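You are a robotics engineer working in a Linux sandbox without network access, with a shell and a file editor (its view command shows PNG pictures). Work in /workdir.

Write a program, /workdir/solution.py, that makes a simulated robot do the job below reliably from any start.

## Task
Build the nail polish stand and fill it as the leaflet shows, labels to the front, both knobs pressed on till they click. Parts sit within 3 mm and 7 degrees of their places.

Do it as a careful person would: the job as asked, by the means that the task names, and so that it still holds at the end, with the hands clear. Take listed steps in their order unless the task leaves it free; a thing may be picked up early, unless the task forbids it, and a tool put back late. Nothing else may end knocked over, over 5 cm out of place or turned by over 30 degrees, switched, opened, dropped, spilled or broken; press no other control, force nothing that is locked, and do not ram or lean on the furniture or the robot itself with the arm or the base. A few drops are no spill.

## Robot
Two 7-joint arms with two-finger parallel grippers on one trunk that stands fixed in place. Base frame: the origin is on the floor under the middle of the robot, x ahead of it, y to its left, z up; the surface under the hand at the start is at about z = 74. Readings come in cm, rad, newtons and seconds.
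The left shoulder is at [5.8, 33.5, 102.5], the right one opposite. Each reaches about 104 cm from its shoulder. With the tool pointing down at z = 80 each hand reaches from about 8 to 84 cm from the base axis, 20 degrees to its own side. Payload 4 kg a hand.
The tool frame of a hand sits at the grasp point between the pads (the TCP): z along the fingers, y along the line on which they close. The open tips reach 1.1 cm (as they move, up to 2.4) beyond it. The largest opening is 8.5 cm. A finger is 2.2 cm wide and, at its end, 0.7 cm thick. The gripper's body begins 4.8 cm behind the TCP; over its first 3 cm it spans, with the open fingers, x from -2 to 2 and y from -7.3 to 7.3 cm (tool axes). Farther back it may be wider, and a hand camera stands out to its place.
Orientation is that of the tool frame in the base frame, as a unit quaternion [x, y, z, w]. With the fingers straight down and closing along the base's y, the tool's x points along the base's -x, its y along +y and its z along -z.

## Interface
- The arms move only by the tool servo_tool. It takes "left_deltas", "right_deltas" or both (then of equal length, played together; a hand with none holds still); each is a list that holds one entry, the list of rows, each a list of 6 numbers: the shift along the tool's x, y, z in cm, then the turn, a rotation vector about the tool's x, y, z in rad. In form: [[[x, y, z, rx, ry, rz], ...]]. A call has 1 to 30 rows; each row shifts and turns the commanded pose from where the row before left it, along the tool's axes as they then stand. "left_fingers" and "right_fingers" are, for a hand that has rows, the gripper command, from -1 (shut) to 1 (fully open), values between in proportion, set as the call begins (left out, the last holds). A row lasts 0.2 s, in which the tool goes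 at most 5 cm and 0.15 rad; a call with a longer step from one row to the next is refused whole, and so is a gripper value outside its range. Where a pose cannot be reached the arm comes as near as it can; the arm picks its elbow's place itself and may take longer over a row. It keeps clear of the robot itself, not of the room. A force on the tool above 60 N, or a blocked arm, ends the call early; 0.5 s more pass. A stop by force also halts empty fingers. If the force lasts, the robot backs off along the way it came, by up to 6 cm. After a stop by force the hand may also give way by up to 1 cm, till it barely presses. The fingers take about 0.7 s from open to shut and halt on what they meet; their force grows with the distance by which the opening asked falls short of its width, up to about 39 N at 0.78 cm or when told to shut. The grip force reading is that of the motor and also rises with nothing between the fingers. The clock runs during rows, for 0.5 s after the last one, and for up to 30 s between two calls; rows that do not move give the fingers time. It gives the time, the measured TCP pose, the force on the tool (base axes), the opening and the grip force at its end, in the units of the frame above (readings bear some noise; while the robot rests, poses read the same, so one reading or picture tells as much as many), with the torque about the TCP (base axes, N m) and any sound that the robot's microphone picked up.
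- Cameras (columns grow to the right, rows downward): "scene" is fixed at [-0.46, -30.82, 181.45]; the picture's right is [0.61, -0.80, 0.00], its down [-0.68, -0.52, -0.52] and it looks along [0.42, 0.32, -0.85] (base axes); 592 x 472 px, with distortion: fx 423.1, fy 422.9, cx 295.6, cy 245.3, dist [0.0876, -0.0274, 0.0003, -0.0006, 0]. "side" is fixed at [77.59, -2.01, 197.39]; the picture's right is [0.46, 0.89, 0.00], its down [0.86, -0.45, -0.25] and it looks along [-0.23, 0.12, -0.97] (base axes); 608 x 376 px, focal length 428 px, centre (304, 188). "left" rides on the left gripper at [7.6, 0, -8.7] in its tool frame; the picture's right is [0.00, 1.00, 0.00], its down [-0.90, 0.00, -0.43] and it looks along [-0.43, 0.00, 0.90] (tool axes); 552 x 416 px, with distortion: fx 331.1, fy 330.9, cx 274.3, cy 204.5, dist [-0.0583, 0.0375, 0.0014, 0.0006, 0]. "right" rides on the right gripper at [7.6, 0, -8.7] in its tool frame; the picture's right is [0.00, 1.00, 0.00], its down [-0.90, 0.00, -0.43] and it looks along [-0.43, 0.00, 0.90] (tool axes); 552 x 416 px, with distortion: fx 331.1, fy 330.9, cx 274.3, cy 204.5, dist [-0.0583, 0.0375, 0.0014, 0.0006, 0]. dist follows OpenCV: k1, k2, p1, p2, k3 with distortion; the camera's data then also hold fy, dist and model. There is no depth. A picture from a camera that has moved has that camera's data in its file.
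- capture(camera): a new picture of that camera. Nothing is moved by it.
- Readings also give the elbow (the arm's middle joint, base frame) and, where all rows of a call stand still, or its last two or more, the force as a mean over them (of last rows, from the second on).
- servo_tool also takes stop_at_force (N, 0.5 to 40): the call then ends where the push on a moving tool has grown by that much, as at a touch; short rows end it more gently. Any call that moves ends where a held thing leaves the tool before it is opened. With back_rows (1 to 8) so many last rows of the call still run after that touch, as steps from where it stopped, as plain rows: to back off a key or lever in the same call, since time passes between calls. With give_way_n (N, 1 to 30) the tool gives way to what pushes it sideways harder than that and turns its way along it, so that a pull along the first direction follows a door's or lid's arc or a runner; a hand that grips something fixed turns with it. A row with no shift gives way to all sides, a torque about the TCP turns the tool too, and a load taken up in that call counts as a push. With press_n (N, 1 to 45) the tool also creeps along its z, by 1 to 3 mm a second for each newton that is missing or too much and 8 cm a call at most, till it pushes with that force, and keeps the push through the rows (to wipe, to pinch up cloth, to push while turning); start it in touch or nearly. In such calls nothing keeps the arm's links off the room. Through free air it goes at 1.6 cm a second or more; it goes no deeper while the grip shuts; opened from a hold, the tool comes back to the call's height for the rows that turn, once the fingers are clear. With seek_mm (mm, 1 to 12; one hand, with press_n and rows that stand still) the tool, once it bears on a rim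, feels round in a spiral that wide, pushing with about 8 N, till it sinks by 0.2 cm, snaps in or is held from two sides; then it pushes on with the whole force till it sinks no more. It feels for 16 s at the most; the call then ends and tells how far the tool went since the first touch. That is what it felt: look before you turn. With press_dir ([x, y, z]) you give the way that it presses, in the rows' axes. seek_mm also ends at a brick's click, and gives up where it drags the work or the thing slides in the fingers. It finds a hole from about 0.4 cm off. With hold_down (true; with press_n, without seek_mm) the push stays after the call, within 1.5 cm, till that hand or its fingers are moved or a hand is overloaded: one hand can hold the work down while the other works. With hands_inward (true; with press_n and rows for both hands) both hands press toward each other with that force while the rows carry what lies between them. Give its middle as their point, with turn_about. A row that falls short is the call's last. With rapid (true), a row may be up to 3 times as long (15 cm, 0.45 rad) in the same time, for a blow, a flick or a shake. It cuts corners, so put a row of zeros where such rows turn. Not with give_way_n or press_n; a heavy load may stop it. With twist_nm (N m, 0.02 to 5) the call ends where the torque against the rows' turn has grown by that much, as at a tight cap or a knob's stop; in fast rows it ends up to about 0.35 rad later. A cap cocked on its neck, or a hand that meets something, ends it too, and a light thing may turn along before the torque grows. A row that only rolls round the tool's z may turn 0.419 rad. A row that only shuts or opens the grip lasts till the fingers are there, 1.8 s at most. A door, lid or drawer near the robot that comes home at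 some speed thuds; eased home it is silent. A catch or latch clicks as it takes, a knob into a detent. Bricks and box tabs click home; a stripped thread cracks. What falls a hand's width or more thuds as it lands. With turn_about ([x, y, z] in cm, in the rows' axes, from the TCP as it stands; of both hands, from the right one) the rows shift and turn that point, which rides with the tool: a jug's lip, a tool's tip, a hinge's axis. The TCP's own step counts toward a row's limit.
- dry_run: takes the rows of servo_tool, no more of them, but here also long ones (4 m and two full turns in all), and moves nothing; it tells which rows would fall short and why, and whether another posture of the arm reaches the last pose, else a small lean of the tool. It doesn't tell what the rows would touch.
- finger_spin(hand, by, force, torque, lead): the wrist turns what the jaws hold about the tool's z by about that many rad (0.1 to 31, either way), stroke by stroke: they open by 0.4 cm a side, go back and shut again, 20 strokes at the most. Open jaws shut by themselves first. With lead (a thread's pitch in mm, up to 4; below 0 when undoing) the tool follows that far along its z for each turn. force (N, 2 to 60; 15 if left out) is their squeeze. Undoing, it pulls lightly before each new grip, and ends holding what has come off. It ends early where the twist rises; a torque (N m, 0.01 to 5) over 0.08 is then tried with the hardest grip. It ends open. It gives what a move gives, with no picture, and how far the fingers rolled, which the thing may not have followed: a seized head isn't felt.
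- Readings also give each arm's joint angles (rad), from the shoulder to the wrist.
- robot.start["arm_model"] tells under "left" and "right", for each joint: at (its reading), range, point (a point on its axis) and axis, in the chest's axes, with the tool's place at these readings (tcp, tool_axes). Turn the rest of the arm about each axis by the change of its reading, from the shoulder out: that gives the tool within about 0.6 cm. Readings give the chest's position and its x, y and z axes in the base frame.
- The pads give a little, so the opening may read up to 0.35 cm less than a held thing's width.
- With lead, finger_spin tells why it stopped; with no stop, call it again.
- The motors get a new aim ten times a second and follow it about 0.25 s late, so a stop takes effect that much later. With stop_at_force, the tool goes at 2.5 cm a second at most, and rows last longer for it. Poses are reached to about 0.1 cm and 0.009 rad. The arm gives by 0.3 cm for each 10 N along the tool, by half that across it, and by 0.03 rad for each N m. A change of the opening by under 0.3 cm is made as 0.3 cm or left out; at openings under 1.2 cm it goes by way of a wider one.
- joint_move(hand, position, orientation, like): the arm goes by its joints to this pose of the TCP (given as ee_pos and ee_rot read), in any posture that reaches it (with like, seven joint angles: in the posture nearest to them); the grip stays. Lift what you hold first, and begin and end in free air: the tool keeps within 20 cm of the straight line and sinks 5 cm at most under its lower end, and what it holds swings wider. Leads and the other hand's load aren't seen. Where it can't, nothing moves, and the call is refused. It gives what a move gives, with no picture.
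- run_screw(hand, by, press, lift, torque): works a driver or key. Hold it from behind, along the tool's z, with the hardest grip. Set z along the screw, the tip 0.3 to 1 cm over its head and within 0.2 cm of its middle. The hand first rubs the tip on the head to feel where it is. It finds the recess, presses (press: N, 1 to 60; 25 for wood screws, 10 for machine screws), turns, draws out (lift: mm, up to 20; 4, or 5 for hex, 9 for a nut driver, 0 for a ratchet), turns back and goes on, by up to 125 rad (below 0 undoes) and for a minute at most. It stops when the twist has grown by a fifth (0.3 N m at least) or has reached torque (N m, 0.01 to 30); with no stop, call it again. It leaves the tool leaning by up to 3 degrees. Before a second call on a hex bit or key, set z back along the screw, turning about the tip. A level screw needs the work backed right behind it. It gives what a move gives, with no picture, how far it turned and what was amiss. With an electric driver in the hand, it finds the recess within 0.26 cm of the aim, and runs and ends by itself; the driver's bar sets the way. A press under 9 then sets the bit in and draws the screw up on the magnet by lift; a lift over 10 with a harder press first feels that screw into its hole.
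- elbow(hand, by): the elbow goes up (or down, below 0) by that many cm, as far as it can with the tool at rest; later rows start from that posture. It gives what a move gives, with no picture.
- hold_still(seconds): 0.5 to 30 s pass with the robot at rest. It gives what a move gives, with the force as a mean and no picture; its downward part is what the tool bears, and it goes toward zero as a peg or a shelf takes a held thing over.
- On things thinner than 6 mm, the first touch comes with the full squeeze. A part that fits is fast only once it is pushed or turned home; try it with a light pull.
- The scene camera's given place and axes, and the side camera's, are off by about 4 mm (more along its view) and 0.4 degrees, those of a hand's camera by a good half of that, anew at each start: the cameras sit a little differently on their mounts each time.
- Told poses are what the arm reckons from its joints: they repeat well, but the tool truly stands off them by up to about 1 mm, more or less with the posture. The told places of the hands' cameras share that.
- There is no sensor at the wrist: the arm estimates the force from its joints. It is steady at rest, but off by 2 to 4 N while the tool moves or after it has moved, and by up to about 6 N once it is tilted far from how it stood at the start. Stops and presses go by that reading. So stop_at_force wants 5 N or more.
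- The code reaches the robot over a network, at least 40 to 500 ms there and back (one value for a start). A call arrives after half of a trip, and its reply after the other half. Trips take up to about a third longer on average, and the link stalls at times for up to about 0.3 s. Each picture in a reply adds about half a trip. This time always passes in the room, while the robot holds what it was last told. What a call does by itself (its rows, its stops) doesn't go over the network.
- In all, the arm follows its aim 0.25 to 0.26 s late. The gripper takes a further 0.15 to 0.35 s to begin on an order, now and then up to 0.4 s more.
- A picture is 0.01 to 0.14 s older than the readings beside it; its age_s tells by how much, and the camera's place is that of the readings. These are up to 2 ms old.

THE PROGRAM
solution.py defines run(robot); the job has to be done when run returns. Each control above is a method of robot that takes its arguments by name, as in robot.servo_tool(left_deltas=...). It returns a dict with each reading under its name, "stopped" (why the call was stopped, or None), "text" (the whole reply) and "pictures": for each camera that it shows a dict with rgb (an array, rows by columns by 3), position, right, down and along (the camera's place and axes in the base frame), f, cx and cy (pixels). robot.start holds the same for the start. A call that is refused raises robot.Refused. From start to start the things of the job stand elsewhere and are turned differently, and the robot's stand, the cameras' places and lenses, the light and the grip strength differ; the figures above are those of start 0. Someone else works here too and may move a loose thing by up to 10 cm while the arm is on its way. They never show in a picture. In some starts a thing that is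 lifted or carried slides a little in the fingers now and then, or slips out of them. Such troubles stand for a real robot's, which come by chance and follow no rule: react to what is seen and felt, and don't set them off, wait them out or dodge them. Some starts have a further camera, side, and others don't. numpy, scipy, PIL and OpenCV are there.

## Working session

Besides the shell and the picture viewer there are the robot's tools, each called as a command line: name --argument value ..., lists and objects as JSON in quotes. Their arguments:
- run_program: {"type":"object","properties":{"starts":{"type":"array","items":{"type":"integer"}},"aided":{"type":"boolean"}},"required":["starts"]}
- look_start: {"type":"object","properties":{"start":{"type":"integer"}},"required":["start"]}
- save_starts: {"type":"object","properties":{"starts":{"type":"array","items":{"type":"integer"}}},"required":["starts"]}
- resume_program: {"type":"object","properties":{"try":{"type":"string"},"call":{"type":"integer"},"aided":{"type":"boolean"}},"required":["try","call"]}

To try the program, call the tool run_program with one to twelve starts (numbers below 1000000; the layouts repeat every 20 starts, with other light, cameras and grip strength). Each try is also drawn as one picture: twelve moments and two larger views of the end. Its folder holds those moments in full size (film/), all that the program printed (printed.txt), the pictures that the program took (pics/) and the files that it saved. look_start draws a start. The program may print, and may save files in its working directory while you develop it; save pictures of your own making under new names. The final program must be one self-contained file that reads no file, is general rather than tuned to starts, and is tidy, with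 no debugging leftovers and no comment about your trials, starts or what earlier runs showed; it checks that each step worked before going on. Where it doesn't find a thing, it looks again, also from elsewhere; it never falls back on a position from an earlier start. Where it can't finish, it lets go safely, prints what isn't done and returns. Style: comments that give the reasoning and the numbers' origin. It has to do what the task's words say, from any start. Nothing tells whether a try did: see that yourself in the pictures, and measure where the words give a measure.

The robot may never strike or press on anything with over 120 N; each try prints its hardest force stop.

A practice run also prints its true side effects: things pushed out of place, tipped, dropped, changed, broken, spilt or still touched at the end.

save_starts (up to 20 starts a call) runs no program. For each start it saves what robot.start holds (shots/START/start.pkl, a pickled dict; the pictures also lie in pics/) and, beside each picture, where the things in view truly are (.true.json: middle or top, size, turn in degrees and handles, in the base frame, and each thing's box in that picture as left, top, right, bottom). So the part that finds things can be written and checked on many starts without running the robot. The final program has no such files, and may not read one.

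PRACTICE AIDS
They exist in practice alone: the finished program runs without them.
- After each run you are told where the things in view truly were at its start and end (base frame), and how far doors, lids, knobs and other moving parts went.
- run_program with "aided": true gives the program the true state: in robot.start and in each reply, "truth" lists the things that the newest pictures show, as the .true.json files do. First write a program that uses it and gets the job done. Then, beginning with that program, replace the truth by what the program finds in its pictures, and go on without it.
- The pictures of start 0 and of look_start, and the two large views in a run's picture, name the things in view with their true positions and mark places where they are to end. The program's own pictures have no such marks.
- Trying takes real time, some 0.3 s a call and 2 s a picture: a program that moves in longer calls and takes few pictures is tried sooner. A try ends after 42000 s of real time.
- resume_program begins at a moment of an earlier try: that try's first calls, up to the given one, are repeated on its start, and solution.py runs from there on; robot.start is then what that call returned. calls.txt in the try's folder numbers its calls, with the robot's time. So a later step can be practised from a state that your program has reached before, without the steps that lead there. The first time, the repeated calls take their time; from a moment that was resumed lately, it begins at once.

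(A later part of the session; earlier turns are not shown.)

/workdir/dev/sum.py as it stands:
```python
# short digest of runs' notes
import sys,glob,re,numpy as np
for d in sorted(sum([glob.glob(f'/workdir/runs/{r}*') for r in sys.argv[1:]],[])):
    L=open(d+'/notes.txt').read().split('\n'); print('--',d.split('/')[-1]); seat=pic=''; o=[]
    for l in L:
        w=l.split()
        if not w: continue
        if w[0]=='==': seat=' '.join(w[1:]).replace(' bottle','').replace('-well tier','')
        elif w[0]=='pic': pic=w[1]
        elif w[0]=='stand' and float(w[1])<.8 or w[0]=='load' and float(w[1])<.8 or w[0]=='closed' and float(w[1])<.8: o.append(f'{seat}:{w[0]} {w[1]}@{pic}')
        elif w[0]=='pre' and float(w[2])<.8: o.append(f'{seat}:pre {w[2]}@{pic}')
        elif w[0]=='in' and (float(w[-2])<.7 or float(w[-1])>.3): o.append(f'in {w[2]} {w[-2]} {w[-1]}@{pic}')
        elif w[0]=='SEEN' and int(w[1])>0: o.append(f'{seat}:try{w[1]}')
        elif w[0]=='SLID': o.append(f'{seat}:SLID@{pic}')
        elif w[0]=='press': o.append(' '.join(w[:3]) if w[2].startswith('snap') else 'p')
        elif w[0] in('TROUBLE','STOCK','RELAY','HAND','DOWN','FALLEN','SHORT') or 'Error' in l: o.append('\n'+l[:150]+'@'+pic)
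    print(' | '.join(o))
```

run_program --starts '[125,126,127,128,130,131,132,133,134,136,137,139]'

```text
start 125: the program ran to its end; ended at 1119 s after 678 calls; force stops 0; side effects: none; picture: runs/031_start125/film.png
truly, at the start (base frame, cm): stand base middle [51.3, 10.9, 74.6], turned -95.0 degrees; stepped side middle [56.6, 28.5, 85.4], turned -81.0 degrees; stepped side middle [56.0, 32.5, 85.4], turned -81.0 degrees; back rail middle [55.1, 36.9, 77.0], turned 9.0 degrees; header sign middle [54.1, 52.7, 75.7], turned -165.0 degrees; three-well tier middle [41.8, -15.2, 74.7], turned -91.0 degrees; sealed polish middle [29.4, -25.5, 77.8], turned -90.0 degrees; sealed polish middle [35.0, -21.0, 77.8], turned -70.0 degrees; sealed polish middle [25.6, 5.2, 77.8], turned -128.0 degrees; four-well tier middle [60.0, -15.6, 74.7], turned -104.0 degrees; sealed polish middle [34.3, 4.6, 77.8], turned -137.0 degrees; sealed polish middle [29.4, -0.9, 77.8], turned -87.0 degrees; sealed polish middle [39.9, -32.3, 77.8], turned -65.0 degrees; sealed polish middle [35.1, -26.1, 77.8], turned -37.0 degrees; three-well tier middle [50.0, -15.1, 74.7], turned -94.0 degrees; sealed polish middle [34.5, -4.1, 77.8], turned -116.0 degrees
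truly, at the end (base frame, cm): stand base middle [51.3, 10.9, 74.6], turned -95.0 degrees; stepped side middle [50.8, 1.4, 84.8], turned -95.0 degrees; stepped side middle [52.3, 20.3, 84.8], turned -95.0 degrees; back rail middle [57.7, 10.3, 85.2], turned 85.0 degrees; header sign middle [59.2, 10.2, 92.9], turned -95.0 degrees; three-well tier middle [54.3, 10.6, 84.1], turned -95.0 degrees; sealed polish middle [45.5, 16.0, 81.8], turned -95.0 degrees; sealed polish middle [45.1, 11.4, 81.8], turned -94.0 degrees; sealed polish middle [44.8, 6.9, 81.8], turned -95.0 degrees; four-well tier middle [49.8, 11.0, 81.1], turned -95.0 degrees; sealed polish middle [50.4, 17.9, 84.8], turned -95.0 degrees; sealed polish middle [49.9, 13.3, 84.8], turned -94.0 degrees; sealed polish middle [49.6, 8.7, 84.8], turned -95.0 degrees; sealed polish middle [49.2, 4.2, 84.8], turned -94.0 degrees; three-well tier middle [45.2, 11.4, 78.1], turned -95.0 degrees; sealed polish middle [54.7, 15.2, 87.8], turned -95.0 degrees
Looking anew: the grey bottle has shifted in the fingers.
Looking anew: the red bottle has shifted in the fingers.
The stand is built and filled.

start 126: the program ran to its end; ended at 1062 s after 561 calls; force stops 0; side effects: none; picture: runs/031_start126/film.png
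truly, at the start (base frame, cm): stand base middle [52.9, -7.7, 74.6], turned -96.0 degrees; stepped side middle [53.3, 12.1, 85.4], turned -82.0 degrees; stepped side middle [52.7, 16.1, 85.4], turned -82.0 degrees; back rail middle [51.9, 20.5, 77.0], turned 8.0 degrees; header sign middle [55.4, 31.8, 75.7], turned -155.0 degrees; three-well tier middle [46.5, -36.3, 74.7], turned -87.0 degrees; sealed polish middle [32.1, -46.1, 77.8], turned -109.0 degrees; sealed polish middle [37.7, -35.3, 77.8], turned -82.0 degrees; sealed polish middle [32.8, -20.1, 77.8], turned -86.0 degrees; four-well tier middle [60.6, -34.1, 74.7], turned -93.0 degrees; sealed polish middle [38.0, -22.2, 77.8], turned -78.0 degrees; sealed polish middle [33.7, -5.5, 77.8], turned 0.0 degrees; sealed polish middle [39.6, -41.2, 77.8], turned -79.0 degrees; sealed polish middle [30.8, -35.4, 77.8], turned -87.0 degrees; three-well tier middle [53.6, -34.2, 74.7], turned -87.0 degrees; sealed polish middle [38.2, -14.8, 77.8], turned -101.0 degrees
truly, at the end (base frame, cm): stand base middle [52.9, -7.8, 74.6], turned -96.0 degrees; stepped side middle [52.2, -17.3, 84.8], turned -96.0 degrees; stepped side middle [54.1, 1.6, 84.8], turned -96.0 degrees; back rail middle [59.3, -8.4, 85.2], turned -96.0 degrees; header sign middle [60.8, -8.5, 92.9], turned -96.0 degrees; three-well tier middle [46.8, -7.2, 78.1], turned -96.0 degrees; sealed polish middle [47.3, -2.6, 81.8], turned -96.0 degrees; sealed polish middle [46.8, -7.2, 81.8], turned -95.0 degrees; sealed polish middle [46.3, -11.8, 81.8], turned -96.0 degrees; four-well tier middle [51.4, -7.6, 81.1], turned -96.0 degrees; sealed polish middle [52.1, -0.8, 84.8], turned -96.0 degrees; sealed polish middle [51.6, -5.4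, 84.8], turned -96.0 degrees; sealed polish middle [51.1, -9.9, 84.8], turned -96.0 degrees; sealed polish middle [50.7, -14.5, 84.8], turned -95.0 degrees; three-well tier middle [55.9, -8.1, 84.1], turned -96.0 degrees; sealed polish middle [56.4, -3.5, 87.8], turned -96.0 degrees
Looking anew: the four-well tier slipped out of the fingers.
The stand is built and filled.

start 127: the program ran to its end; ended at 2922 s after 1511 calls; force stops 0; side effects: none; picture: runs/031_start127/film.png
truly, at the start (base frame, cm): stand base middle [51.6, 8.7, 74.6], turned -92.0 degrees; stepped side middle [46.6, 26.5, 85.4], turned -91.0 degrees; stepped side middle [46.6, 30.5, 85.4], turned -91.0 degrees; back rail middle [46.5, 35.0, 77.0], turned -1.0 degrees; header sign middle [41.2, 48.7, 75.7], turned -151.0 degrees; three-well tier middle [37.2, 8.4, 74.7], turned -88.0 degrees; sealed polish middle [32.5, -37.2, 77.8], turned -87.0 degrees; sealed polish middle [38.6, -28.7, 77.8], turned -89.0 degrees; sealed polish middle [26.2, -2.5, 77.8], turned -77.0 degrees; four-well tier middle [59.1, -30.7, 74.7], turned 92.0 degrees; sealed polish middle [45.4, -13.6, 77.8], turned -116.0 degrees; sealed polish middle [27.1, -11.1, 77.8], turned 173.0 degrees; sealed polish middle [32.5, -28.8, 77.8], turned 104.0 degrees; sealed polish middle [30.9, -23.7, 77.8], turned -103.0 degrees; three-well tier middle [47.2, -28.9, 74.7], turned -75.0 degrees; sealed polish middle [39.1, -13.0, 77.8], turned -94.0 degrees
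truly, at the end (base frame, cm): stand base middle [51.6, 8.6, 74.6], turned -92.0 degrees; stepped side middle [51.5, -0.9, 84.8], turned -92.0 degrees; stepped side middle [52.1, 18.1, 84.8], turned -92.0 degrees; back rail middle [58.0, 8.4, 85.2], turned 88.0 degrees; header sign middle [59.4, 8.4, 92.9], turned 88.0 degrees; three-well tier middle [45.4, 8.9, 78.1], turned -92.0 degrees; sealed polish middle [45.5, 13.5, 81.8], turned -92.0 degrees; sealed polish middle [45.4, 8.9, 81.8], turned -92.0 degrees; sealed polish middle [45.3, 4.3, 81.8], turned -91.0 degrees; four-well tier middle [50.0, 8.7, 81.1], turned 88.0 degrees; sealed polish middle [50.2, 15.6, 84.8], turned -92.0 degrees; sealed polish middle [50.1, 11.0, 84.8], turned -92.0 degrees; sealed polish middle [50.0, 6.4, 84.8], turned -91.0 degrees; sealed polish middle [49.8, 1.7, 84.8], turned -92.0 degrees; three-well tier middle [54.6, 8.5, 84.1], turned -92.0 degrees; sealed polish middle [54.8, 13.2, 87.8], turned -92.0 degrees
Looking anew: the stand is not where it was.
Looking anew: the three-well tier was not between the fingers.
Looking anew: the knob slipped out of the fingers.
Looking anew: a part does not stay upright.
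Looking anew: the knob slipped out of the fingers.
Looking anew: the knob slipped out of the fingers.
Looking anew: the knob slipped out of the fingers.
Not in place: knob, knob

start 128: the program ran to its end; ended at 819 s after 496 calls; force stops 0; side effects: none; picture: runs/031_start128/film.png
truly, at the start (base frame, cm): stand base middle [54.1, 5.9, 74.6], turned -91.0 degrees; stepped side middle [55.1, 23.7, 85.4], turned -77.0 degrees; stepped side middle [54.2, 27.6, 85.4], turned -77.0 degrees; back rail middle [53.0, 31.9, 77.0], turned 13.0 degrees; header sign middle [43.3, 46.5, 75.7], turned -8.0 degrees; three-well tier middle [47.1, -24.1, 74.7], turned -97.0 degrees; sealed polish middle [33.0, -35.6, 77.8], turned 64.0 degrees; sealed polish middle [40.3, -27.3, 77.8], turned -90.0 degrees; sealed polish middle [30.1, -2.5, 77.8], turned -99.0 degrees; four-well tier middle [63.3, -24.4, 74.7], turned -86.0 degrees; sealed polish middle [32.0, -11.6, 77.8], turned -71.0 degrees; sealed polish middle [36.9, -13.1, 77.8], turned -99.0 degrees; sealed polish middle [35.5, -30.5, 77.8], turned 113.0 degrees; sealed polish middle [31.3, -24.2, 77.8], turned -77.0 degrees; three-well tier middle [55.9, -21.6, 74.7], turned -91.0 degrees; sealed polish middle [35.3, -0.7, 77.8], turned -115.0 degrees
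truly, at the end (base frame, cm): stand base middle [54.1, 5.9, 74.6], turned -91.0 degrees; stepped side middle [54.2, -3.6, 84.8], turned -91.0 degrees; stepped side middle [54.5, 15.4, 84.8], turned -91.0 degrees; back rail middle [60.5, 5.9, 85.2], turned 89.0 degrees; header sign middle [62.0, 5.8, 92.9], turned -91.0 degrees; three-well tier middle [57.2, 5.9, 84.1], turned -91.0 degrees; sealed polish middle [48.1, 10.7, 81.8], turned -90.0 degrees; sealed polish middle [47.9, 6.0, 81.8], turned -90.0 degrees; sealed polish middle [47.9, 1.4, 81.8], turned -90.0 degrees; four-well tier middle [52.5, 6.0, 81.1], turned -91.0 degrees; sealed polish middle [52.6, 12.8, 84.8], turned -92.0 degrees; sealed polish middle [52.5, 8.2, 84.8], turned -91.0 degrees; sealed polish middle [52.5, 3.6, 84.8], turned -90.0 degrees; sealed polish middle [52.5, -1.0, 84.8], turned -91.0 degrees; three-well tier middle [48.0, 6.0, 78.1], turned -91.0 degrees; sealed polish middle [57.2, 10.5, 87.8], turned -91.0 degrees
The stand is built and filled.

start 130: the program ran to its end; ended at 948 s after 540 calls; force stops 0; side effects: none; picture: runs/031_start130/film.png
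truly, at the start (base frame, cm): stand base middle [46.8, 7.2, 74.6], turned -179.0 degrees; stepped side middle [48.9, 26.5, 85.4], turned -92.0 degrees; stepped side middle [49.0, 30.5, 85.4], turned -92.0 degrees; back rail middle [49.0, 35.0, 77.0], turned -2.0 degrees; header sign middle [36.3, 41.5, 75.7], turned 178.0 degrees; three-well tier middle [40.8, -27.4, 74.7], turned -93.0 degrees; sealed polish middle [31.8, -35.3, 77.8], turned -91.0 degrees; sealed polish middle [34.4, -25.2, 77.8], turned -89.0 degrees; sealed polish middle [28.8, -14.1, 77.8], turned -72.0 degrees; four-well tier middle [57.2, -29.6, 74.7], turned -92.0 degrees; sealed polish middle [40.7, -9.5, 77.8], turned -94.0 degrees; sealed polish middle [26.0, -3.6, 77.8], turned -87.0 degrees; sealed polish middle [29.9, -30.7, 77.8], turned -102.0 degrees; sealed polish middle [28.0, -23.5, 77.8], turned -97.0 degrees; three-well tier middle [49.6, -21.7, 74.7], turned -94.0 degrees; sealed polish middle [46.6, -6.4, 77.8], turned -99.0 degrees
truly, at the end (base frame, cm): stand base middle [46.8, 7.2, 74.6], turned -179.0 degrees; stepped side middle [37.3, 6.8, 84.8], turned -179.0 degrees; stepped side middle [56.4, 7.1, 84.8], turned -179.0 degrees; back rail middle [46.9, 0.8, 85.2], turned 1.0 degrees; header sign middle [46.9, -0.8, 92.9], turned -179.0 degrees; three-well tier middle [46.9, 4.2, 84.1], turned 1.0 degrees; sealed polish middle [51.4, 13.4, 81.8], turned -179.0 degrees; sealed polish middle [46.7, 13.4, 81.8], turned -179.0 degrees; sealed polish middle [42.1, 13.3, 81.8], turned -180.0 degrees; four-well tier middle [46.8, 8.8, 81.1], turned -179.0 degrees; sealed polish middle [53.7, 8.8, 84.8], turned -179.0 degrees; sealed polish middle [49.2, 8.8, 84.8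], turned -179.0 degrees; sealed polish middle [44.5, 8.8, 84.8], turned -179.0 degrees; sealed polish middle [39.9, 8.6, 84.8], turned -180.0 degrees; three-well tier middle [46.8, 13.4, 78.1], turned -179.0 degrees; sealed polish middle [51.6, 4.2, 87.8], turned -179.0 degrees
The stand is built and filled.

start 131: the program ran to its end; ended at 4179 s after 1764 calls; force stops 0; side effects: none; picture: runs/031_start131/film.png
truly, at the start (base frame, cm): stand base middle [57.8, 4.8, 74.6], turned -92.0 degrees; stepped side middle [61.9, 21.2, 85.4], turned -89.0 degrees; stepped side middle [61.8, 25.2, 85.4], turned -89.0 degrees; back rail middle [61.6, 29.7, 77.0], turned 1.0 degrees; header sign middle [56.3, 48.5, 75.7], turned -52.0 degrees; three-well tier middle [48.1, -27.1, 74.7], turned 93.0 degrees; sealed polish middle [38.2, -36.5, 77.8], turned -101.0 degrees; sealed polish middle [40.8, -24.4, 77.8], turned -96.0 degrees; sealed polish middle [45.4, -11.8, 77.8], turned -89.0 degrees; four-well tier middle [64.1, -30.9, 74.7], turned 94.0 degrees; sealed polish middle [40.2, -12.4, 77.8], turned -93.0 degrees; sealed polish middle [32.7, -2.1, 77.8], turned 143.0 degrees; sealed polish middle [33.8, -29.0, 77.8], turned -83.0 degrees; sealed polish middle [33.1, -13.7, 77.8], turned 168.0 degrees; three-well tier middle [55.6, -28.3, 74.7], turned -93.0 degrees; sealed polish middle [40.6, -4.8, 77.8], turned -80.0 degrees
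truly, at the end (base frame, cm): stand base middle [57.8, 4.8, 74.6], turned -92.0 degrees; stepped side middle [57.6, -4.7, 84.8], turned -92.0 degrees; stepped side middle [58.4, 14.3, 84.8], turned -92.0 degrees; back rail middle [64.2, 4.5, 85.2], turned 87.0 degrees; header sign middle [56.3, 48.5, 75.7], turned -52.0 degrees; three-well tier middle [51.6, 5.1, 78.1], turned 87.0 degrees; sealed polish middle [38.2, -36.5, 77.8], turned -101.0 degrees; sealed polish middle [40.8, -24.4, 77.8], turned -96.0 degrees; sealed polish middle [45.4, -11.8, 77.8], turned -89.0 degrees; four-well tier middle [56.2, 4.9, 81.1], turned 87.0 degrees; sealed polish middle [40.2, -12.4, 77.8], turned -93.0 degrees; sealed polish middle [32.7, -2.1, 77.8], turned 143.0 degrees; sealed polish middle [33.8, -29.0, 77.8], turned -83.0 degrees; sealed polish middle [33.1, -13.7, 77.8], turned 168.0 degrees; three-well tier middle [60.8, 4.7, 84.1], turned -92.0 degrees; sealed polish middle [61.0, 9.2, 87.8], turned -92.0 degrees
Looking anew: the three-well tier was not between the fingers.
Looking anew: the grey bottle is not to be seen.
Looking anew: the grey bottle is not to be seen.
Looking anew: the grey bottle is not to be seen.
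Looking anew: the grey bottle is not to be seen.
Looking anew: the grey bottle is not to be seen.
Not in place: grey bottle, black bottle, green bottle, blue bottle, purple bottle, pink bottle, red bottle, orange bottle, yellow bottle, header, knob, knob

start 132: the program ran to its end; ended at 1104 s after 608 calls; force stops 0; side effects: none; picture: runs/031_start132/film.png
truly, at the start (base frame, cm): stand base middle [38.0, -6.5, 74.6], turned 178.0 degrees; stepped side middle [46.8, 7.8, 85.4], turned -88.0 degrees; stepped side middle [46.7, 11.8, 85.4], turned -88.0 degrees; back rail middle [46.3, 16.3, 77.0], turned 2.0 degrees; header sign middle [43.3, 27.0, 75.7], turned -6.0 degrees; three-well tier middle [43.5, -33.4, 74.7], turned -89.0 degrees; sealed polish middle [28.9, -48.2, 77.8], turned -62.0 degrees; sealed polish middle [36.5, -41.4, 77.8], turned -89.0 degrees; sealed polish middle [28.3, -29.8, 77.8], turned -129.0 degrees; four-well tier middle [65.7, -6.6, 74.7], turned 153.0 degrees; sealed polish middle [35.6, -28.1, 77.8], turned -103.0 degrees; sealed polish middle [26.1, -20.0, 77.8], turned -96.0 degrees; sealed polish middle [36.9, -46.7, 77.8], turned -102.0 degrees; sealed polish middle [27.1, -41.6, 77.8], turned -73.0 degrees; three-well tier middle [49.9, -42.2, 74.7], turned -89.0 degrees; sealed polish middle [32.0, -22.9, 77.8], turned -131.0 degrees
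truly, at the end (base frame, cm): stand base middle [38.0, -6.4, 74.6], turned 178.0 degrees; stepped side middle [28.5, -6.2, 84.8], turned 177.0 degrees; stepped side middle [47.5, -7.0, 84.8], turned 177.0 degrees; back rail middle [37.7, -12.8, 85.2], turned -2.0 degrees; header sign middle [37.7, -14.4, 92.9], turned -2.0 degrees; three-well tier middle [38.3, -0.2, 78.1], turned -2.0 degrees; sealed polish middle [42.9, -0.4, 81.8], turned 179.0 degrees; sealed polish middle [38.3, -0.2, 81.8], turned 177.0 degrees; sealed polish middle [33.8, 0.0, 81.8], turned 177.0 degrees; four-well tier middle [38.1, -4.8, 81.1], turned 178.0 degrees; sealed polish middle [45.0, -5.2, 84.8], turned 178.0 degrees; sealed polish middle [40.4, -5.0, 84.8], turned 178.0 degrees; sealed polish middle [35.8, -4.7, 84.8], turned 177.0 degrees; sealed polish middle [31.2, -4.5, 84.8], turned 177.0 degrees; three-well tier middle [37.9, -9.4, 84.1], turned 178.0 degrees; sealed polish middle [42.5, -9.6, 87.8], turned 177.0 degrees
Looking anew: the blue bottle has shifted in the fingers.
The stand is built and filled.

start 133: the program ran to its end; ended at 866 s after 503 calls; force stops 0; side effects: none; picture: runs/031_start133/film.png
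truly, at the start (base frame, cm): stand base middle [52.1, -4.7, 74.6], turned -102.0 degrees; stepped side middle [48.9, 14.3, 85.4], turned -88.0 degrees; stepped side middle [48.8, 18.3, 85.4], turned -88.0 degrees; back rail middle [48.4, 22.8, 77.0], turned 2.0 degrees; header sign middle [45.8, 38.0, 75.7], turned 167.0 degrees; three-well tier middle [41.4, -34.3, 74.7], turned -90.0 degrees; sealed polish middle [26.4, -44.6, 77.8], turned -54.0 degrees; sealed polish middle [33.9, -34.9, 77.8], turned -106.0 degrees; sealed polish middle [28.0, -22.3, 77.8], turned -74.0 degrees; four-well tier middle [58.8, -33.0, 74.7], turned -97.0 degrees; sealed polish middle [35.9, -24.5, 77.8], turned -104.0 degrees; sealed polish middle [26.8, -6.1, 77.8], turned -108.0 degrees; sealed polish middle [32.0, -40.6, 77.8], turned -90.0 degrees; sealed polish middle [27.1, -35.2, 77.8], turned -68.0 degrees; three-well tier middle [49.7, -46.2, 74.7], turned 92.0 degrees; sealed polish middle [35.3, -16.2, 77.8], turned -63.0 degrees
truly, at the end (base frame, cm): stand base middle [52.2, -4.8, 74.6], turned -102.0 degrees; stepped side middle [50.4, -14.1, 84.8], turned -102.0 degrees; stepped side middle [54.4, 4.5, 84.8], turned -102.0 degrees; back rail middle [58.5, -6.1, 85.2], turned 78.0 degrees; header sign middle [60.0, -6.4, 92.9], turned -102.0 degrees; three-well tier middle [55.1, -5.4, 84.1], turned -102.0 degrees; sealed polish middle [47.1, 1.1, 81.8], turned -102.0 degrees; sealed polish middle [46.2, -3.4, 81.8], turned -103.0 degrees; sealed polish middle [45.2, -7.9, 81.8], turned -103.0 degrees; four-well tier middle [50.7, -4.4, 81.1], turned -102.0 degrees; sealed polish middle [52.1, 2.4, 84.8], turned -102.0 degrees; sealed polish middle [51.2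, -2.1, 84.8], turned -103.0 degrees; sealed polish middle [50.1, -6.6, 84.8], turned -102.0 degrees; sealed polish middle [49.2, -11.1, 84.8], turned -102.0 degrees; three-well tier middle [46.2, -3.4, 78.1], turned 78.0 degrees; sealed polish middle [56.1, -0.9, 87.8], turned -102.0 degrees
The stand is built and filled.

start 134: the program ran to its end; ended at 955 s after 522 calls; force stops 0; side effects: none; picture: runs/031_start134/film.png
truly, at the start (base frame, cm): stand base middle [60.1, 6.9, 74.6], turned -91.0 degrees; stepped side middle [56.1, 25.6, 85.4], turned -89.0 degrees; stepped side middle [56.0, 29.6, 85.4], turned -89.0 degrees; back rail middle [55.7, 34.1, 77.0], turned 1.0 degrees; header sign middle [52.7, 43.3, 75.7], turned 176.0 degrees; three-well tier middle [50.6, -24.8, 74.7], turned -88.0 degrees; sealed polish middle [38.9, -33.0, 77.8], turned -101.0 degrees; sealed polish middle [43.2, -26.5, 77.8], turned -80.0 degrees; sealed polish middle [43.1, -1.6, 77.8], turned -89.0 degrees; four-well tier middle [74.8, -17.3, 74.7], turned -88.0 degrees; sealed polish middle [40.5, -14.2, 77.8], turned -53.0 degrees; sealed polish middle [41.9, 6.1, 77.8], turned -117.0 degrees; sealed polish middle [43.7, -33.8, 77.8], turned -69.0 degrees; sealed polish middle [35.6, -27.1, 77.8], turned -101.0 degrees; three-well tier middle [58.1, -24.8, 74.7], turned -94.0 degrees; sealed polish middle [42.0, -8.2, 77.8], turned -56.0 degrees
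truly, at the end (base frame, cm): stand base middle [60.2, 6.8, 74.6], turned -91.0 degrees; stepped side middle [60.2, -2.7, 84.8], turned -92.0 degrees; stepped side middle [60.6, 16.3, 84.8], turned -91.0 degrees; back rail middle [66.6, 6.7, 85.2], turned 89.0 degrees; header sign middle [68.1, 6.6, 92.9], turned -91.0 degrees; three-well tier middle [63.2, 6.8, 84.1], turned -91.0 degrees; sealed polish middle [54.2, 11.5, 81.8], turned -92.0 degrees; sealed polish middle [54.0, 7.0, 81.8], turned -92.0 degrees; sealed polish middle [53.9, 2.4, 81.8], turned -91.0 degrees; four-well tier middle [58.6, 6.9, 81.1], turned -91.0 degrees; sealed polish middle [58.9, 13.8, 84.8], turned -91.0 degrees; sealed polish middle [58.8, 9.1, 84.8], turned -91.0 degrees; sealed polish middle [58.6, 4.6, 84.8], turned -91.0 degrees; sealed polish middle [58.5, 0.0, 84.8], turned -92.0 degrees; three-well tier middle [54.0, 7.0, 78.1], turned -92.0 degrees; sealed polish middle [63.3, 11.3, 87.8], turned -91.0 degrees
The stand is built and filled.

start 136: the program ran to its end; ended at 949 s after 513 calls; force stops 0; side effects: none; picture: runs/031_start136/film.png
truly, at the start (base frame, cm): stand base middle [56.3, 5.8, 74.6], turned 174.0 degrees; stepped side middle [51.6, 27.8, 85.4], turned -89.0 degrees; stepped side middle [51.5, 31.8, 85.4], turned -89.0 degrees; back rail middle [51.3, 36.3, 77.0], turned 1.0 degrees; header sign middle [47.6, 52.9, 75.7], turned 10.0 degrees; three-well tier middle [46.5, -18.0, 74.7], turned -93.0 degrees; sealed polish middle [36.8, -30.1, 77.8], turned 27.0 degrees; sealed polish middle [37.3, -18.2, 77.8], turned 1.0 degrees; sealed polish middle [31.4, -7.0, 77.8], turned 76.0 degrees; four-well tier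 middle [62.2, -18.5, 74.7], turned -90.0 degrees; sealed polish middle [37.2, 4.8, 77.8], turned -101.0 degrees; sealed polish middle [30.3, 4.7, 77.8], turned -91.0 degrees; sealed polish middle [40.0, -24.3, 77.8], turned -119.0 degrees; sealed polish middle [37.9, -7.9, 77.8], turned -64.0 degrees; three-well tier middle [55.3, -19.0, 74.7], turned -93.0 degrees; sealed polish middle [34.9, -1.9, 77.8], turned -72.0 degrees
truly, at the end (base frame, cm): stand base middle [56.3, 5.8, 74.6], turned 173.0 degrees; stepped side middle [46.8, 6.8, 84.8], turned 173.0 degrees; stepped side middle [65.7, 4.5, 84.8], turned 173.0 degrees; back rail middle [55.5, -0.5, 85.2], turned -7.0 degrees; header sign middle [55.3, -2.0, 92.9], turned 173.0 degrees; three-well tier middle [57.0, 12.0, 78.1], turned 173.0 degrees; sealed polish middle [61.6, 11.5, 81.8], turned 173.0 degrees; sealed polish middle [57.0, 12.0, 81.8], turned 173.0 degrees; sealed polish middle [52.5, 12.5, 81.8], turned 173.0 degrees; four-well tier middle [56.5, 7.4, 81.1], turned -7.0 degrees; sealed polish middle [63.4, 6.6, 84.8], turned 173.0 degrees; sealed polish middle [58.8, 7.1, 84.8], turned 173.0 degrees; sealed polish middle [54.2, 7.7, 84.8], turned 173.0 degrees; sealed polish middle [49.6, 8.2, 84.8], turned 173.0 degrees; three-well tier middle [55.9, 2.9, 84.1], turned -7.0 degrees; sealed polish middle [60.5, 2.4, 87.8], turned 172.0 degrees
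The stand is built and filled.

start 137: the program ran to its end; ended at 1074 s after 607 calls; force stops 0; side effects: none; picture: runs/031_start137/film.png
truly, at the start (base frame, cm): stand base middle [52.0, 5.7, 74.6], turned -4.0 degrees; stepped side middle [51.5, 25.9, 85.4], turned -96.0 degrees; stepped side middle [51.9, 29.9, 85.4], turned -96.0 degrees; back rail middle [52.2, 34.4, 77.0], turned -6.0 degrees; header sign middle [48.3, 40.4, 75.7], turned -2.0 degrees; three-well tier middle [42.3, -28.0, 74.7], turned -84.0 degrees; sealed polish middle [27.1, -35.1, 77.8], turned -79.0 degrees; sealed polish middle [34.2, -23.8, 77.8], turned -76.0 degrees; sealed polish middle [28.0, -2.3, 77.8], turned -155.0 degrees; four-well tier middle [58.1, -21.8, 74.7], turned -81.0 degrees; sealed polish middle [35.3, -11.5, 77.8], turned 12.0 degrees; sealed polish middle [34.6, 1.4, 77.8], turned -71.0 degrees; sealed polish middle [33.1, -29.1, 77.8], turned -71.0 degrees; sealed polish middle [26.1, -26.0, 77.8], turned -70.0 degrees; three-well tier middle [49.6, -23.5, 74.7], turned -90.0 degrees; sealed polish middle [25.6, 5.0, 77.8], turned -83.0 degrees
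truly, at the end (base frame, cm): stand base middle [52.0, 5.7, 74.6], turned -4.0 degrees; stepped side middle [42.5, 6.2, 84.8], turned 175.0 degrees; stepped side middle [61.4, 4.7, 84.8], turned 176.0 degrees; back rail middle [51.5, -0.7, 85.2], turned -4.0 degrees; header sign middle [51.3, -2.2, 92.9], turned -4.0 degrees; three-well tier middle [51.7, 2.7, 84.1], turned -4.0 degrees; sealed polish middle [57.0, 11.6, 81.8], turned 175.0 degrees; sealed polish middle [52.4, 11.9, 81.8], turned 175.0 degrees; sealed polish middle [47.9, 12.3, 81.8], turned 176.0 degrees; four-well tier middle [52.1, 7.3, 81.1], turned -4.0 degrees; sealed polish middle [58.9, 6.8, 84.8], turned 174.0 degrees; sealed polish middle [54.4, 7.2, 84.8], turned 176.0 degrees; sealed polish middle [49.8, 7.5, 84.8], turned 175.0 degrees; sealed polish middle [45.1, 7.8, 84.8], turned 175.0 degrees; three-well tier middle [52.5, 11.9, 78.1], turned -4.0 degrees; sealed polish middle [56.3, 2.4, 87.8], turned 176.0 degrees
Looking anew: the four-well tier slipped out of the fingers.
The stand is built and filled.

start 139: the program ran to its end; ended at 957 s after 505 calls; force stops 0; side effects: none; picture: runs/031_start139/film.png
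truly, at the start (base frame, cm): stand base middle [60.0, 2.5, 74.6], turned -178.0 degrees; stepped side middle [69.8, 19.9, 85.4], turned -57.0 degrees; stepped side middle [67.6, 23.3, 85.4], turned -57.0 degrees; back rail middle [65.0, 27.0, 77.0], turned 33.0 degrees; header sign middle [52.1, 51.9, 75.7], turned 150.0 degrees; three-well tier middle [52.6, -26.3, 74.7], turned -95.0 degrees; sealed polish middle [39.8, -29.9, 77.8], turned -56.0 degrees; sealed polish middle [45.3, -23.4, 77.8], turned -83.0 degrees; sealed polish middle [38.1, -13.6, 77.8], turned -86.0 degrees; four-well tier middle [67.8, -26.2, 74.7], turned 88.0 degrees; sealed polish middle [50.0, -11.5, 77.8], turned 140.0 degrees; sealed polish middle [44.0, -14.5, 77.8], turned -104.0 degrees; sealed polish middle [45.5, -33.3, 77.8], turned 162.0 degrees; sealed polish middle [36.7, -25.1, 77.8], turned -86.0 degrees; three-well tier middle [59.6, -23.5, 74.7], turned -90.0 degrees; sealed polish middle [40.9, -1.7, 77.8], turned -119.0 degrees
truly, at the end (base frame, cm): stand base middle [60.2, 2.3, 74.6], turned -176.0 degrees; stepped side middle [69.8, 2.7, 84.8], turned -176.0 degrees; stepped side middle [50.8, 1.5, 84.8], turned -176.0 degrees; back rail middle [60.7, -4.1, 85.2], turned 4.0 degrees; header sign middle [60.8, -5.6, 92.9], turned -176.0 degrees; three-well tier middle [60.5, -0.7, 84.1], turned 4.0 degrees; sealed polish middle [64.4, 8.9, 81.8], turned -175.0 degrees; sealed polish middle [59.9, 8.6, 81.8], turned -177.0 degrees; sealed polish middle [55.3, 8.3, 81.8], turned -176.0 degrees; four-well tier middle [60.2, 3.9, 81.1], turned -176.0 degrees; sealed polish middle [67.1, 4.4, 84.8], turned -176.0 degrees; sealed polish middle [62.4, 4.1, 84.8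], turned -176.0 degrees; sealed polish middle [57.8, 3.8, 84.8], turned -176.0 degrees; sealed polish middle [53.3, 3.5, 84.8], turned -176.0 degrees; three-well tier middle [59.9, 8.5, 78.1], turned 4.0 degrees; sealed polish middle [65.0, -0.3, 87.8], turned -176.0 degrees
The stand is built and filled.
```

```bash
cd /workdir && python3 dev/sum.py 031 | head -150 && wc -l src/*.py
```

```text
-- 031_start125

STOCK 71.6 21 []@13 | grey:load 0.21@51 | 
TROUBLE the grey bottle has shifted in the fingers 394.9@51 | grey:load 0.21@52 | 
DOWN grey bottle [ 48.000 -12.000  77.800] [0.000 0.000 1.000]@52 | 
STOCK 483.6 21 []@66 | red:load 0.75@101 | red:load 0.72@102 | red:load 0.69@103 | red:load 0.7@104 | red:try1 | red:load 0.69@105 | red:load 0.54@106 | red:try2 | red:load 0.59@107 | red:load 0.52@108 | red:try3 | red:load 0.49@109 | 
TROUBLE the red bottle has shifted in the fingers 763.5@109 | red:load 0.5@110 | 
DOWN red bottle [32.000 -6.000 77.800] [0.000 0.000 1.000]@110 | 
STOCK 853.9 21 []@124 | header:load 0.79@143 | press 15 snap | p | press 25 snap
-- 031_start126

STOCK 84.0 21 []@13 | side:load 0.54@21 | side:SLID@21 | 
TROUBLE the four-well tier slipped out of the fingers 259.6@30 | 
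FALLEN four-well tier [ 60.676 -34.134  74.673] [-0.000 -0.000  1.000]@49 | 
STOCK 397.5 21 []@49 | press 15 snap | press 15 snap
-- 031_start127

STOCK 73.5 21 []@13 | three:stand 0.7@26 | 
TROUBLE the stand is not where it was 197.8@26 | 
DOWN three-well tier [34.000  8.000 74.700] [0.000 0.000 1.000]@27 | 
STOCK 312.8 21 []@41 | 
TROUBLE the three-well tier was not between the fingers 340.4@42 | 
FALLEN three-well tier [35.291  1.993 74.686] [0.000 0.000 1.000]@61 | 
STOCK 480.6 21 []@61 | grey:pre 0.76@87 | grey:load 0.63@89 | grey:load 0.61@90 | black:closed 0.74@93 | 
TROUBLE the knob slipped out of the fingers 1067.2@140 | 
FALLEN knob [66.585 30.936 74.727] [ 0.824  0.532 -0.193]@159 | 
STOCK 1193.6 21 []@159 | 
RELAY knob left 2.2 4.0 [-0.000  0.898  2.902] [-0.424 -0.264 -0.866]@159 | 
DOWN knob [30.000 40.000 75.070] [0.000 0.000 1.000]@161 | 
FALLEN knob [30.068 39.916 74.991] [0.000 0.000 1.000]@166 | 
RELAY knob left 2.2 4.0 [0.000 0.613 2.854] [-0.293 -0.176 -0.940]@166 | 
DOWN knob [30.000 40.000 75.070] [0.000 0.000 1.000]@168 | 
FALLEN knob [30.072 39.949 74.994] [-0.000  0.000  1.000]@173 | 
RELAY knob left 2.2 4.0 [-0.000  0.613  2.852] [-0.168 -0.298 -0.940]@173 | 
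DOWN knob [30.000 40.000 75.070] [0.000 0.000 1.000]@175 | 
FALLEN knob [30.091 39.994 75.001] [-0.000 -0.000  1.000]@180 | 
RELAY knob left 2.2 4.0 [0.000 0.613 2.844] [-0.309 -0.146 -0.940]@180 | 
DOWN knob [30.000 40.000 75.070] [0.000 0.000 1.000]@182 | 
FALLEN knob [30.139 40.031 74.982] [0.000 0.000 1.000]@187 | 
RELAY knob left 2.2 4.0 [-0.000  0.613  3.035] [-0.205 -0.274 -0.940]@187 | 
DOWN knob [30.000 40.000 75.070] [0.000 0.000 1.000]@189 | 
FALLEN knob [30.105 39.988 75.000] [-0.000 -0.000  1.000]@194 | 
RELAY knob left 2.2 4.0 [-0.000  0.613  2.845] [-0.281 -0.194 -0.940]@194 | 
DOWN knob [30.000 40.000 75.070] [0.000 0.000 1.000]@196 | 
FALLEN knob [30.079 40.036 75.004] [-0.000  0.000  1.000]@201 | 
TROUBLE a part does not stay upright 1628.4@201 | in header 0.92 0.37@215 | 
FALLEN knob [66.685 30.685 74.752] [-0.331  0.926 -0.179]@220 | 
STOCK 1761.9 21 []@220 | 
RELAY knob left 2.2 4.0 [-0.000  0.614  2.859] [-0.285 -0.189 -0.940]@220 | 
DOWN knob [32.000 42.000 75.070] [0.000 0.000 1.000]@222 | 
FALLEN knob [32.090 42.000 74.993] [ 0.000 -0.000  1.000]@227 | 
RELAY knob left 2.2 4.0 [0.000 0.311 2.775] [-0.060 -0.163 -0.985]@227 | 
DOWN knob [42.000 48.000 75.070] [0.000 0.000 1.000]@229 | 
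TROUBLE the knob slipped out of the fingers 1874.1@229 | 
FALLEN knob [39.837 49.450 75.081] [-0.197  0.980 -0.026]@248 | 
FALLEN knob [66.671 30.796 74.573] [-0.272  0.354  0.895]@253 | 
STOCK 2052.6 21 []@253 | 
RELAY knob left 2.2 4.0 [0.000 1.493 2.685] [-0.761 -0.090 -0.643]@253 | 
DOWN knob [44.000 48.000 75.070] [0.000 0.000 1.000]@255 | 
FALLEN knob [43.971 47.902 74.999] [0.000 0.000 1.000]@260 | 
RELAY knob left 2.2 4.0 [ 0.000 -0.311  2.769] [ 0.173 -0.012 -0.985]@260 | 
DOWN knob [48.000 50.000 75.070] [0.000 0.000 1.000]@262 | 
TROUBLE the knob slipped out of the fingers 2179.2@262 | 
FALLEN knob [46.694 42.972 75.058] [-0.757  0.651  0.058]@281 | 
FALLEN knob [66.648 30.840 74.525] [-0.730  0.663 -0.163]@286 | 
STOCK 2357.7 21 []@286 | 
RELAY knob left 2.2 4.0 [-0.000  1.644  2.343] [ 0.432  0.252 -0.866]@286 | 
DOWN knob [50.000 50.000 75.070] [0.000 0.000 1.000]@288 | 
SHORT dry left [51.500 51.100 84.500  3.800 -0.000 -0.500] [49.400 51.700 84.500  5.000 -0.000 -0.500] 0.9@292 | 
FALLEN knob [49.955 49.898 75.029] [-0.000 -0.000  1.000]@292 | 
RELAY knob left 2.2 4.0 [0.000 0.000 2.793] [ 0.000  0.000 -1.000]@292 | 
DOWN knob [50.000 48.000 75.070] [0.000 0.000 1.000]@294 | 
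SHORT dry left [50.000 48.000 83.600  3.400  0.000 -0.000] [50.700 48.000 84.700  6.300  0.000 -0.300] 0.85@294 | 
SHORT dry left [51.500 49.100 84.500  3.800  0.000 -0.500] [49.400 49.700 84.500  5.000 -0.000 -0.500] 0.89@297 | 
FALLEN knob [50.042 47.971 75.006] [ 0.000 -0.000  1.000]@297 | 
RELAY knob left 2.2 4.0 [ 0.000 -0.311  2.766] [ 0.161  0.064 -0.985]@297 | 
DOWN knob [42.000 48.000 75.070] [0.000 0.000 1.000]@299 | 
SHORT dry left [43.500 49.100 84.500  3.800 -0.000 -0.500] [41.400 49.700 84.500  5.000 -0.000 -0.500] 0.81@303 | 
FALLEN knob [42.017 47.886 75.022] [0.000 0.000 1.000]@303 | 
RELAY knob left 2.2 3.2 [0.000 0.000 2.793] [-0.000 -0.000 -1.000]@303 | 
DOWN knob [44.000 48.000 75.070] [0.000 0.000 1.000]@305 | 
SHORT dry left [45.500 49.100 84.500  3.800  0.000 -0.500] [43.400 49.700 84.500  5.000 -0.000 -0.500] 0.81@309 | 
FALLEN knob [44.078 47.990 75.024] [-0.000  0.000  1.000]@309 | 
RELAY knob left 2.2 4.0 [0.311 0.000 2.766] [ 0.012  0.173 -0.985]@309 | 
DOWN knob [48.000 48.000 75.070] [0.000 0.000 1.000]@311 | 
SHORT dry left [49.500 49.100 84.500  3.800 -0.000 -0.500] [47.400 49.700 84.500  5.000 -0.000 -0.500] 0.86@315 | 
FALLEN knob [47.960 48.063 75.033] [ 0.000 -0.000  1.000]@315 | 
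RELAY knob left 2.2 3.2 [0.000 0.311 3.116] [-0.167  0.048 -0.985]@315 | 
DOWN knob [42.000 48.000 75.070] [0.000 0.000 1.000]@317 | 
SHORT dry left [43.500 49.100 84.500  3.800 -0.000 -0.500] [41.400 49.700 84.500  5.000 -0.000 -0.500] 0.81@321 | 
FALLEN knob [42.077 48.099 75.014] [0.000 0.000 1.000]@321 | 
RELAY knob left 2.2 4.0 [-0.000  0.311  3.116] [-0.104 -0.139 -0.985]@321 | 
DOWN knob [50.000 50.000 75.070] [0.000 0.000 1.000]@323 | 
SHORT dry left [51.500 51.100 84.500  3.800  0.000 -0.500] [49.400 51.700 84.500  5.000 -0.000 -0.500] 0.9@327 | 
FALLEN knob [50.020 49.961 75.030] [-0.000  0.000  1.000]@327 | 
RELAY knob left 2.2 4.0 [ 0.000 -0.311  2.766] [ 0.169  0.042 -0.985]@327 | 
DOWN knob [50.000 48.000 75.070] [0.000 0.000 1.000]@329 | 
SHORT dry left [51.500 49.100 84.500  3.800  0.000 -0.500] [49.400 49.700 84.500  5.000 -0.000 -0.500] 0.89@333 | 
FALLEN knob [49.922 47.887 75.014] [0.000 0.000 1.000]@333 | 
RELAY knob left 2.2 4.0 [0.000 0.311 2.766] [-0.169 -0.038 -0.985]@333 | 
DOWN knob [48.000 50.000 75.070] [0.000 0.000 1.000]@335 | 
TROUBLE the knob slipped out of the fingers 2910.9@335
-- 031_start128

STOCK 71.0 21 []@13 | p | press 25 snap | press 15 snap
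-- 031_start130

STOCK 72.5 21 []@13 | 
RELAY brown bottle left 2.6 4.4 [-0.002  0.000  3.970] [-0.000  0.000 -1.000]@43 | 
DOWN brown bottle [ 52.000 -12.000  77.800] [0.000 0.000 1.000]@45 | 
FALLEN brown bottle [ 52.056 -12.095  77.815] [-0.000 -0.000  1.000]@50 | p | press 25 snap | press 15 snap
-- 031_start131

FALLEN pink bottle [ 33.143 -13.715  77.874] [0.000 0.000 1.000]@18 | 
FALLEN red bottle [ 38.171 -36.532  77.875] [ 0.000 -0.000  1.000]@23 | 
FALLEN orange bottle [ 40.760 -24.434  77.860] [-0.000 -0.000  1.000]@28 | 
STOCK 419.6 18 [('bottle', 'grey'), ('bottle', 'black'), ('bottle', 'purple')]@42 | 
FALLEN knob [40.150  5.079 75.014] [-0.000  0.000  1.000]@65 | 
STOCK 728.5 18 [('bottle', 'grey'), ('bottle', 'black'), ('bottle', 'purple')]@70 | 
STOCK 1017.6 18 [('bottle', 'grey'), ('bottle', 'black'), ('bottle', 'purple')]@94 | three:closed 0.03@116 | 
TROUBLE the three-well tier was not between the fingers 1218.0@116 | 
FALLEN three-well tier [ 48.278 -30.063  74.681] [ 0.000 -0.000  1.000]@135 | 
STOCK 1513.6 18 [('bottle', 'grey'), ('bottle', 'black'), ('bottle', 'purple')]@149 | 
STOCK 1707.8 18 [('bottle', 'grey'), ('bottle', 'black'), ('bottle', 'purple')]@169 | 
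STOCK 1919.1 18 [('bottle', 'grey'), ('bottle', 'black'), ('bottle', 'purple')]@189 | 
TROUBLE the grey bottle is not to be seen 2086.1@204 | 
FALLEN purple bottle [ 33.807 -29.036  77.863] [-0.000 -0.000  1.000]@223 | 
FALLEN black bottle [ 30.089 -18.333  77.869] [-0.000 -0.000  1.000]@232 | 
STOCK 2315.7 20 [('bottle', 'grey')]@232 | 
FALLEN knob [40.143  5.060 75.001] [ 0.000 -0.000  1.000]@251 | 
STOCK 2523.9 20 [('bottle', 'grey')]@255 | 
STOCK 2681.6 20 [('bottle', 'grey')]@273 | 
TROUBLE the grey bottle is not to be seen 2681.6@273 | 
STOCK 2840.1 20 [('bottle', 'grey')]@291 | 
STOCK 2991.7 20 [('bottle', 'grey')]@309 | 
STOCK 3146.9 20 [('bottle', 'grey')]@327 | 
TROUBLE the grey bottle is not to be seen 3146.9@327 | 
STOCK 3304.3 20 [('bottle', 'grey')]@345 | 
STOCK 3449.9 20 [('bottle', 'grey')]@363 | 
STOCK 3609.9 20 [('bottle', 'grey')]@381 | 
TROUBLE the grey bottle is not to be seen 3609.9@381 | 
STOCK 3770.9 20 [('bottle', 'grey')]@399 | 
STOCK 3921.8 20 [('bottle', 'grey')]@417 | 
FALLEN knob [40.139  5.072 74.991] [-0.000 -0.000  1.000]@436 | 
STOCK 4146.2 20 [('bottle', 'grey')]@440 | 
TROUBLE the grey bottle is not to be seen 4146.2@440
-- 031_start132

STOCK 90.0 21 []@13 | black:closed 0.78@56 | 
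RELAY blue bottle right 1.45 3.25 [0.454 0.787 6.974] [-0.409  0.288 -0.866]@64 | 
   309 src/10_geom.py
   302 src/20_vision.py
   127 src/25_search.py
   302 src/30_arm.py
   128 src/35_fallen.py
   144 src/40_kit.py
   294 src/50_stock.py
   266 src/60_handle.py
   188 src/70_job.py
  2060 total
```

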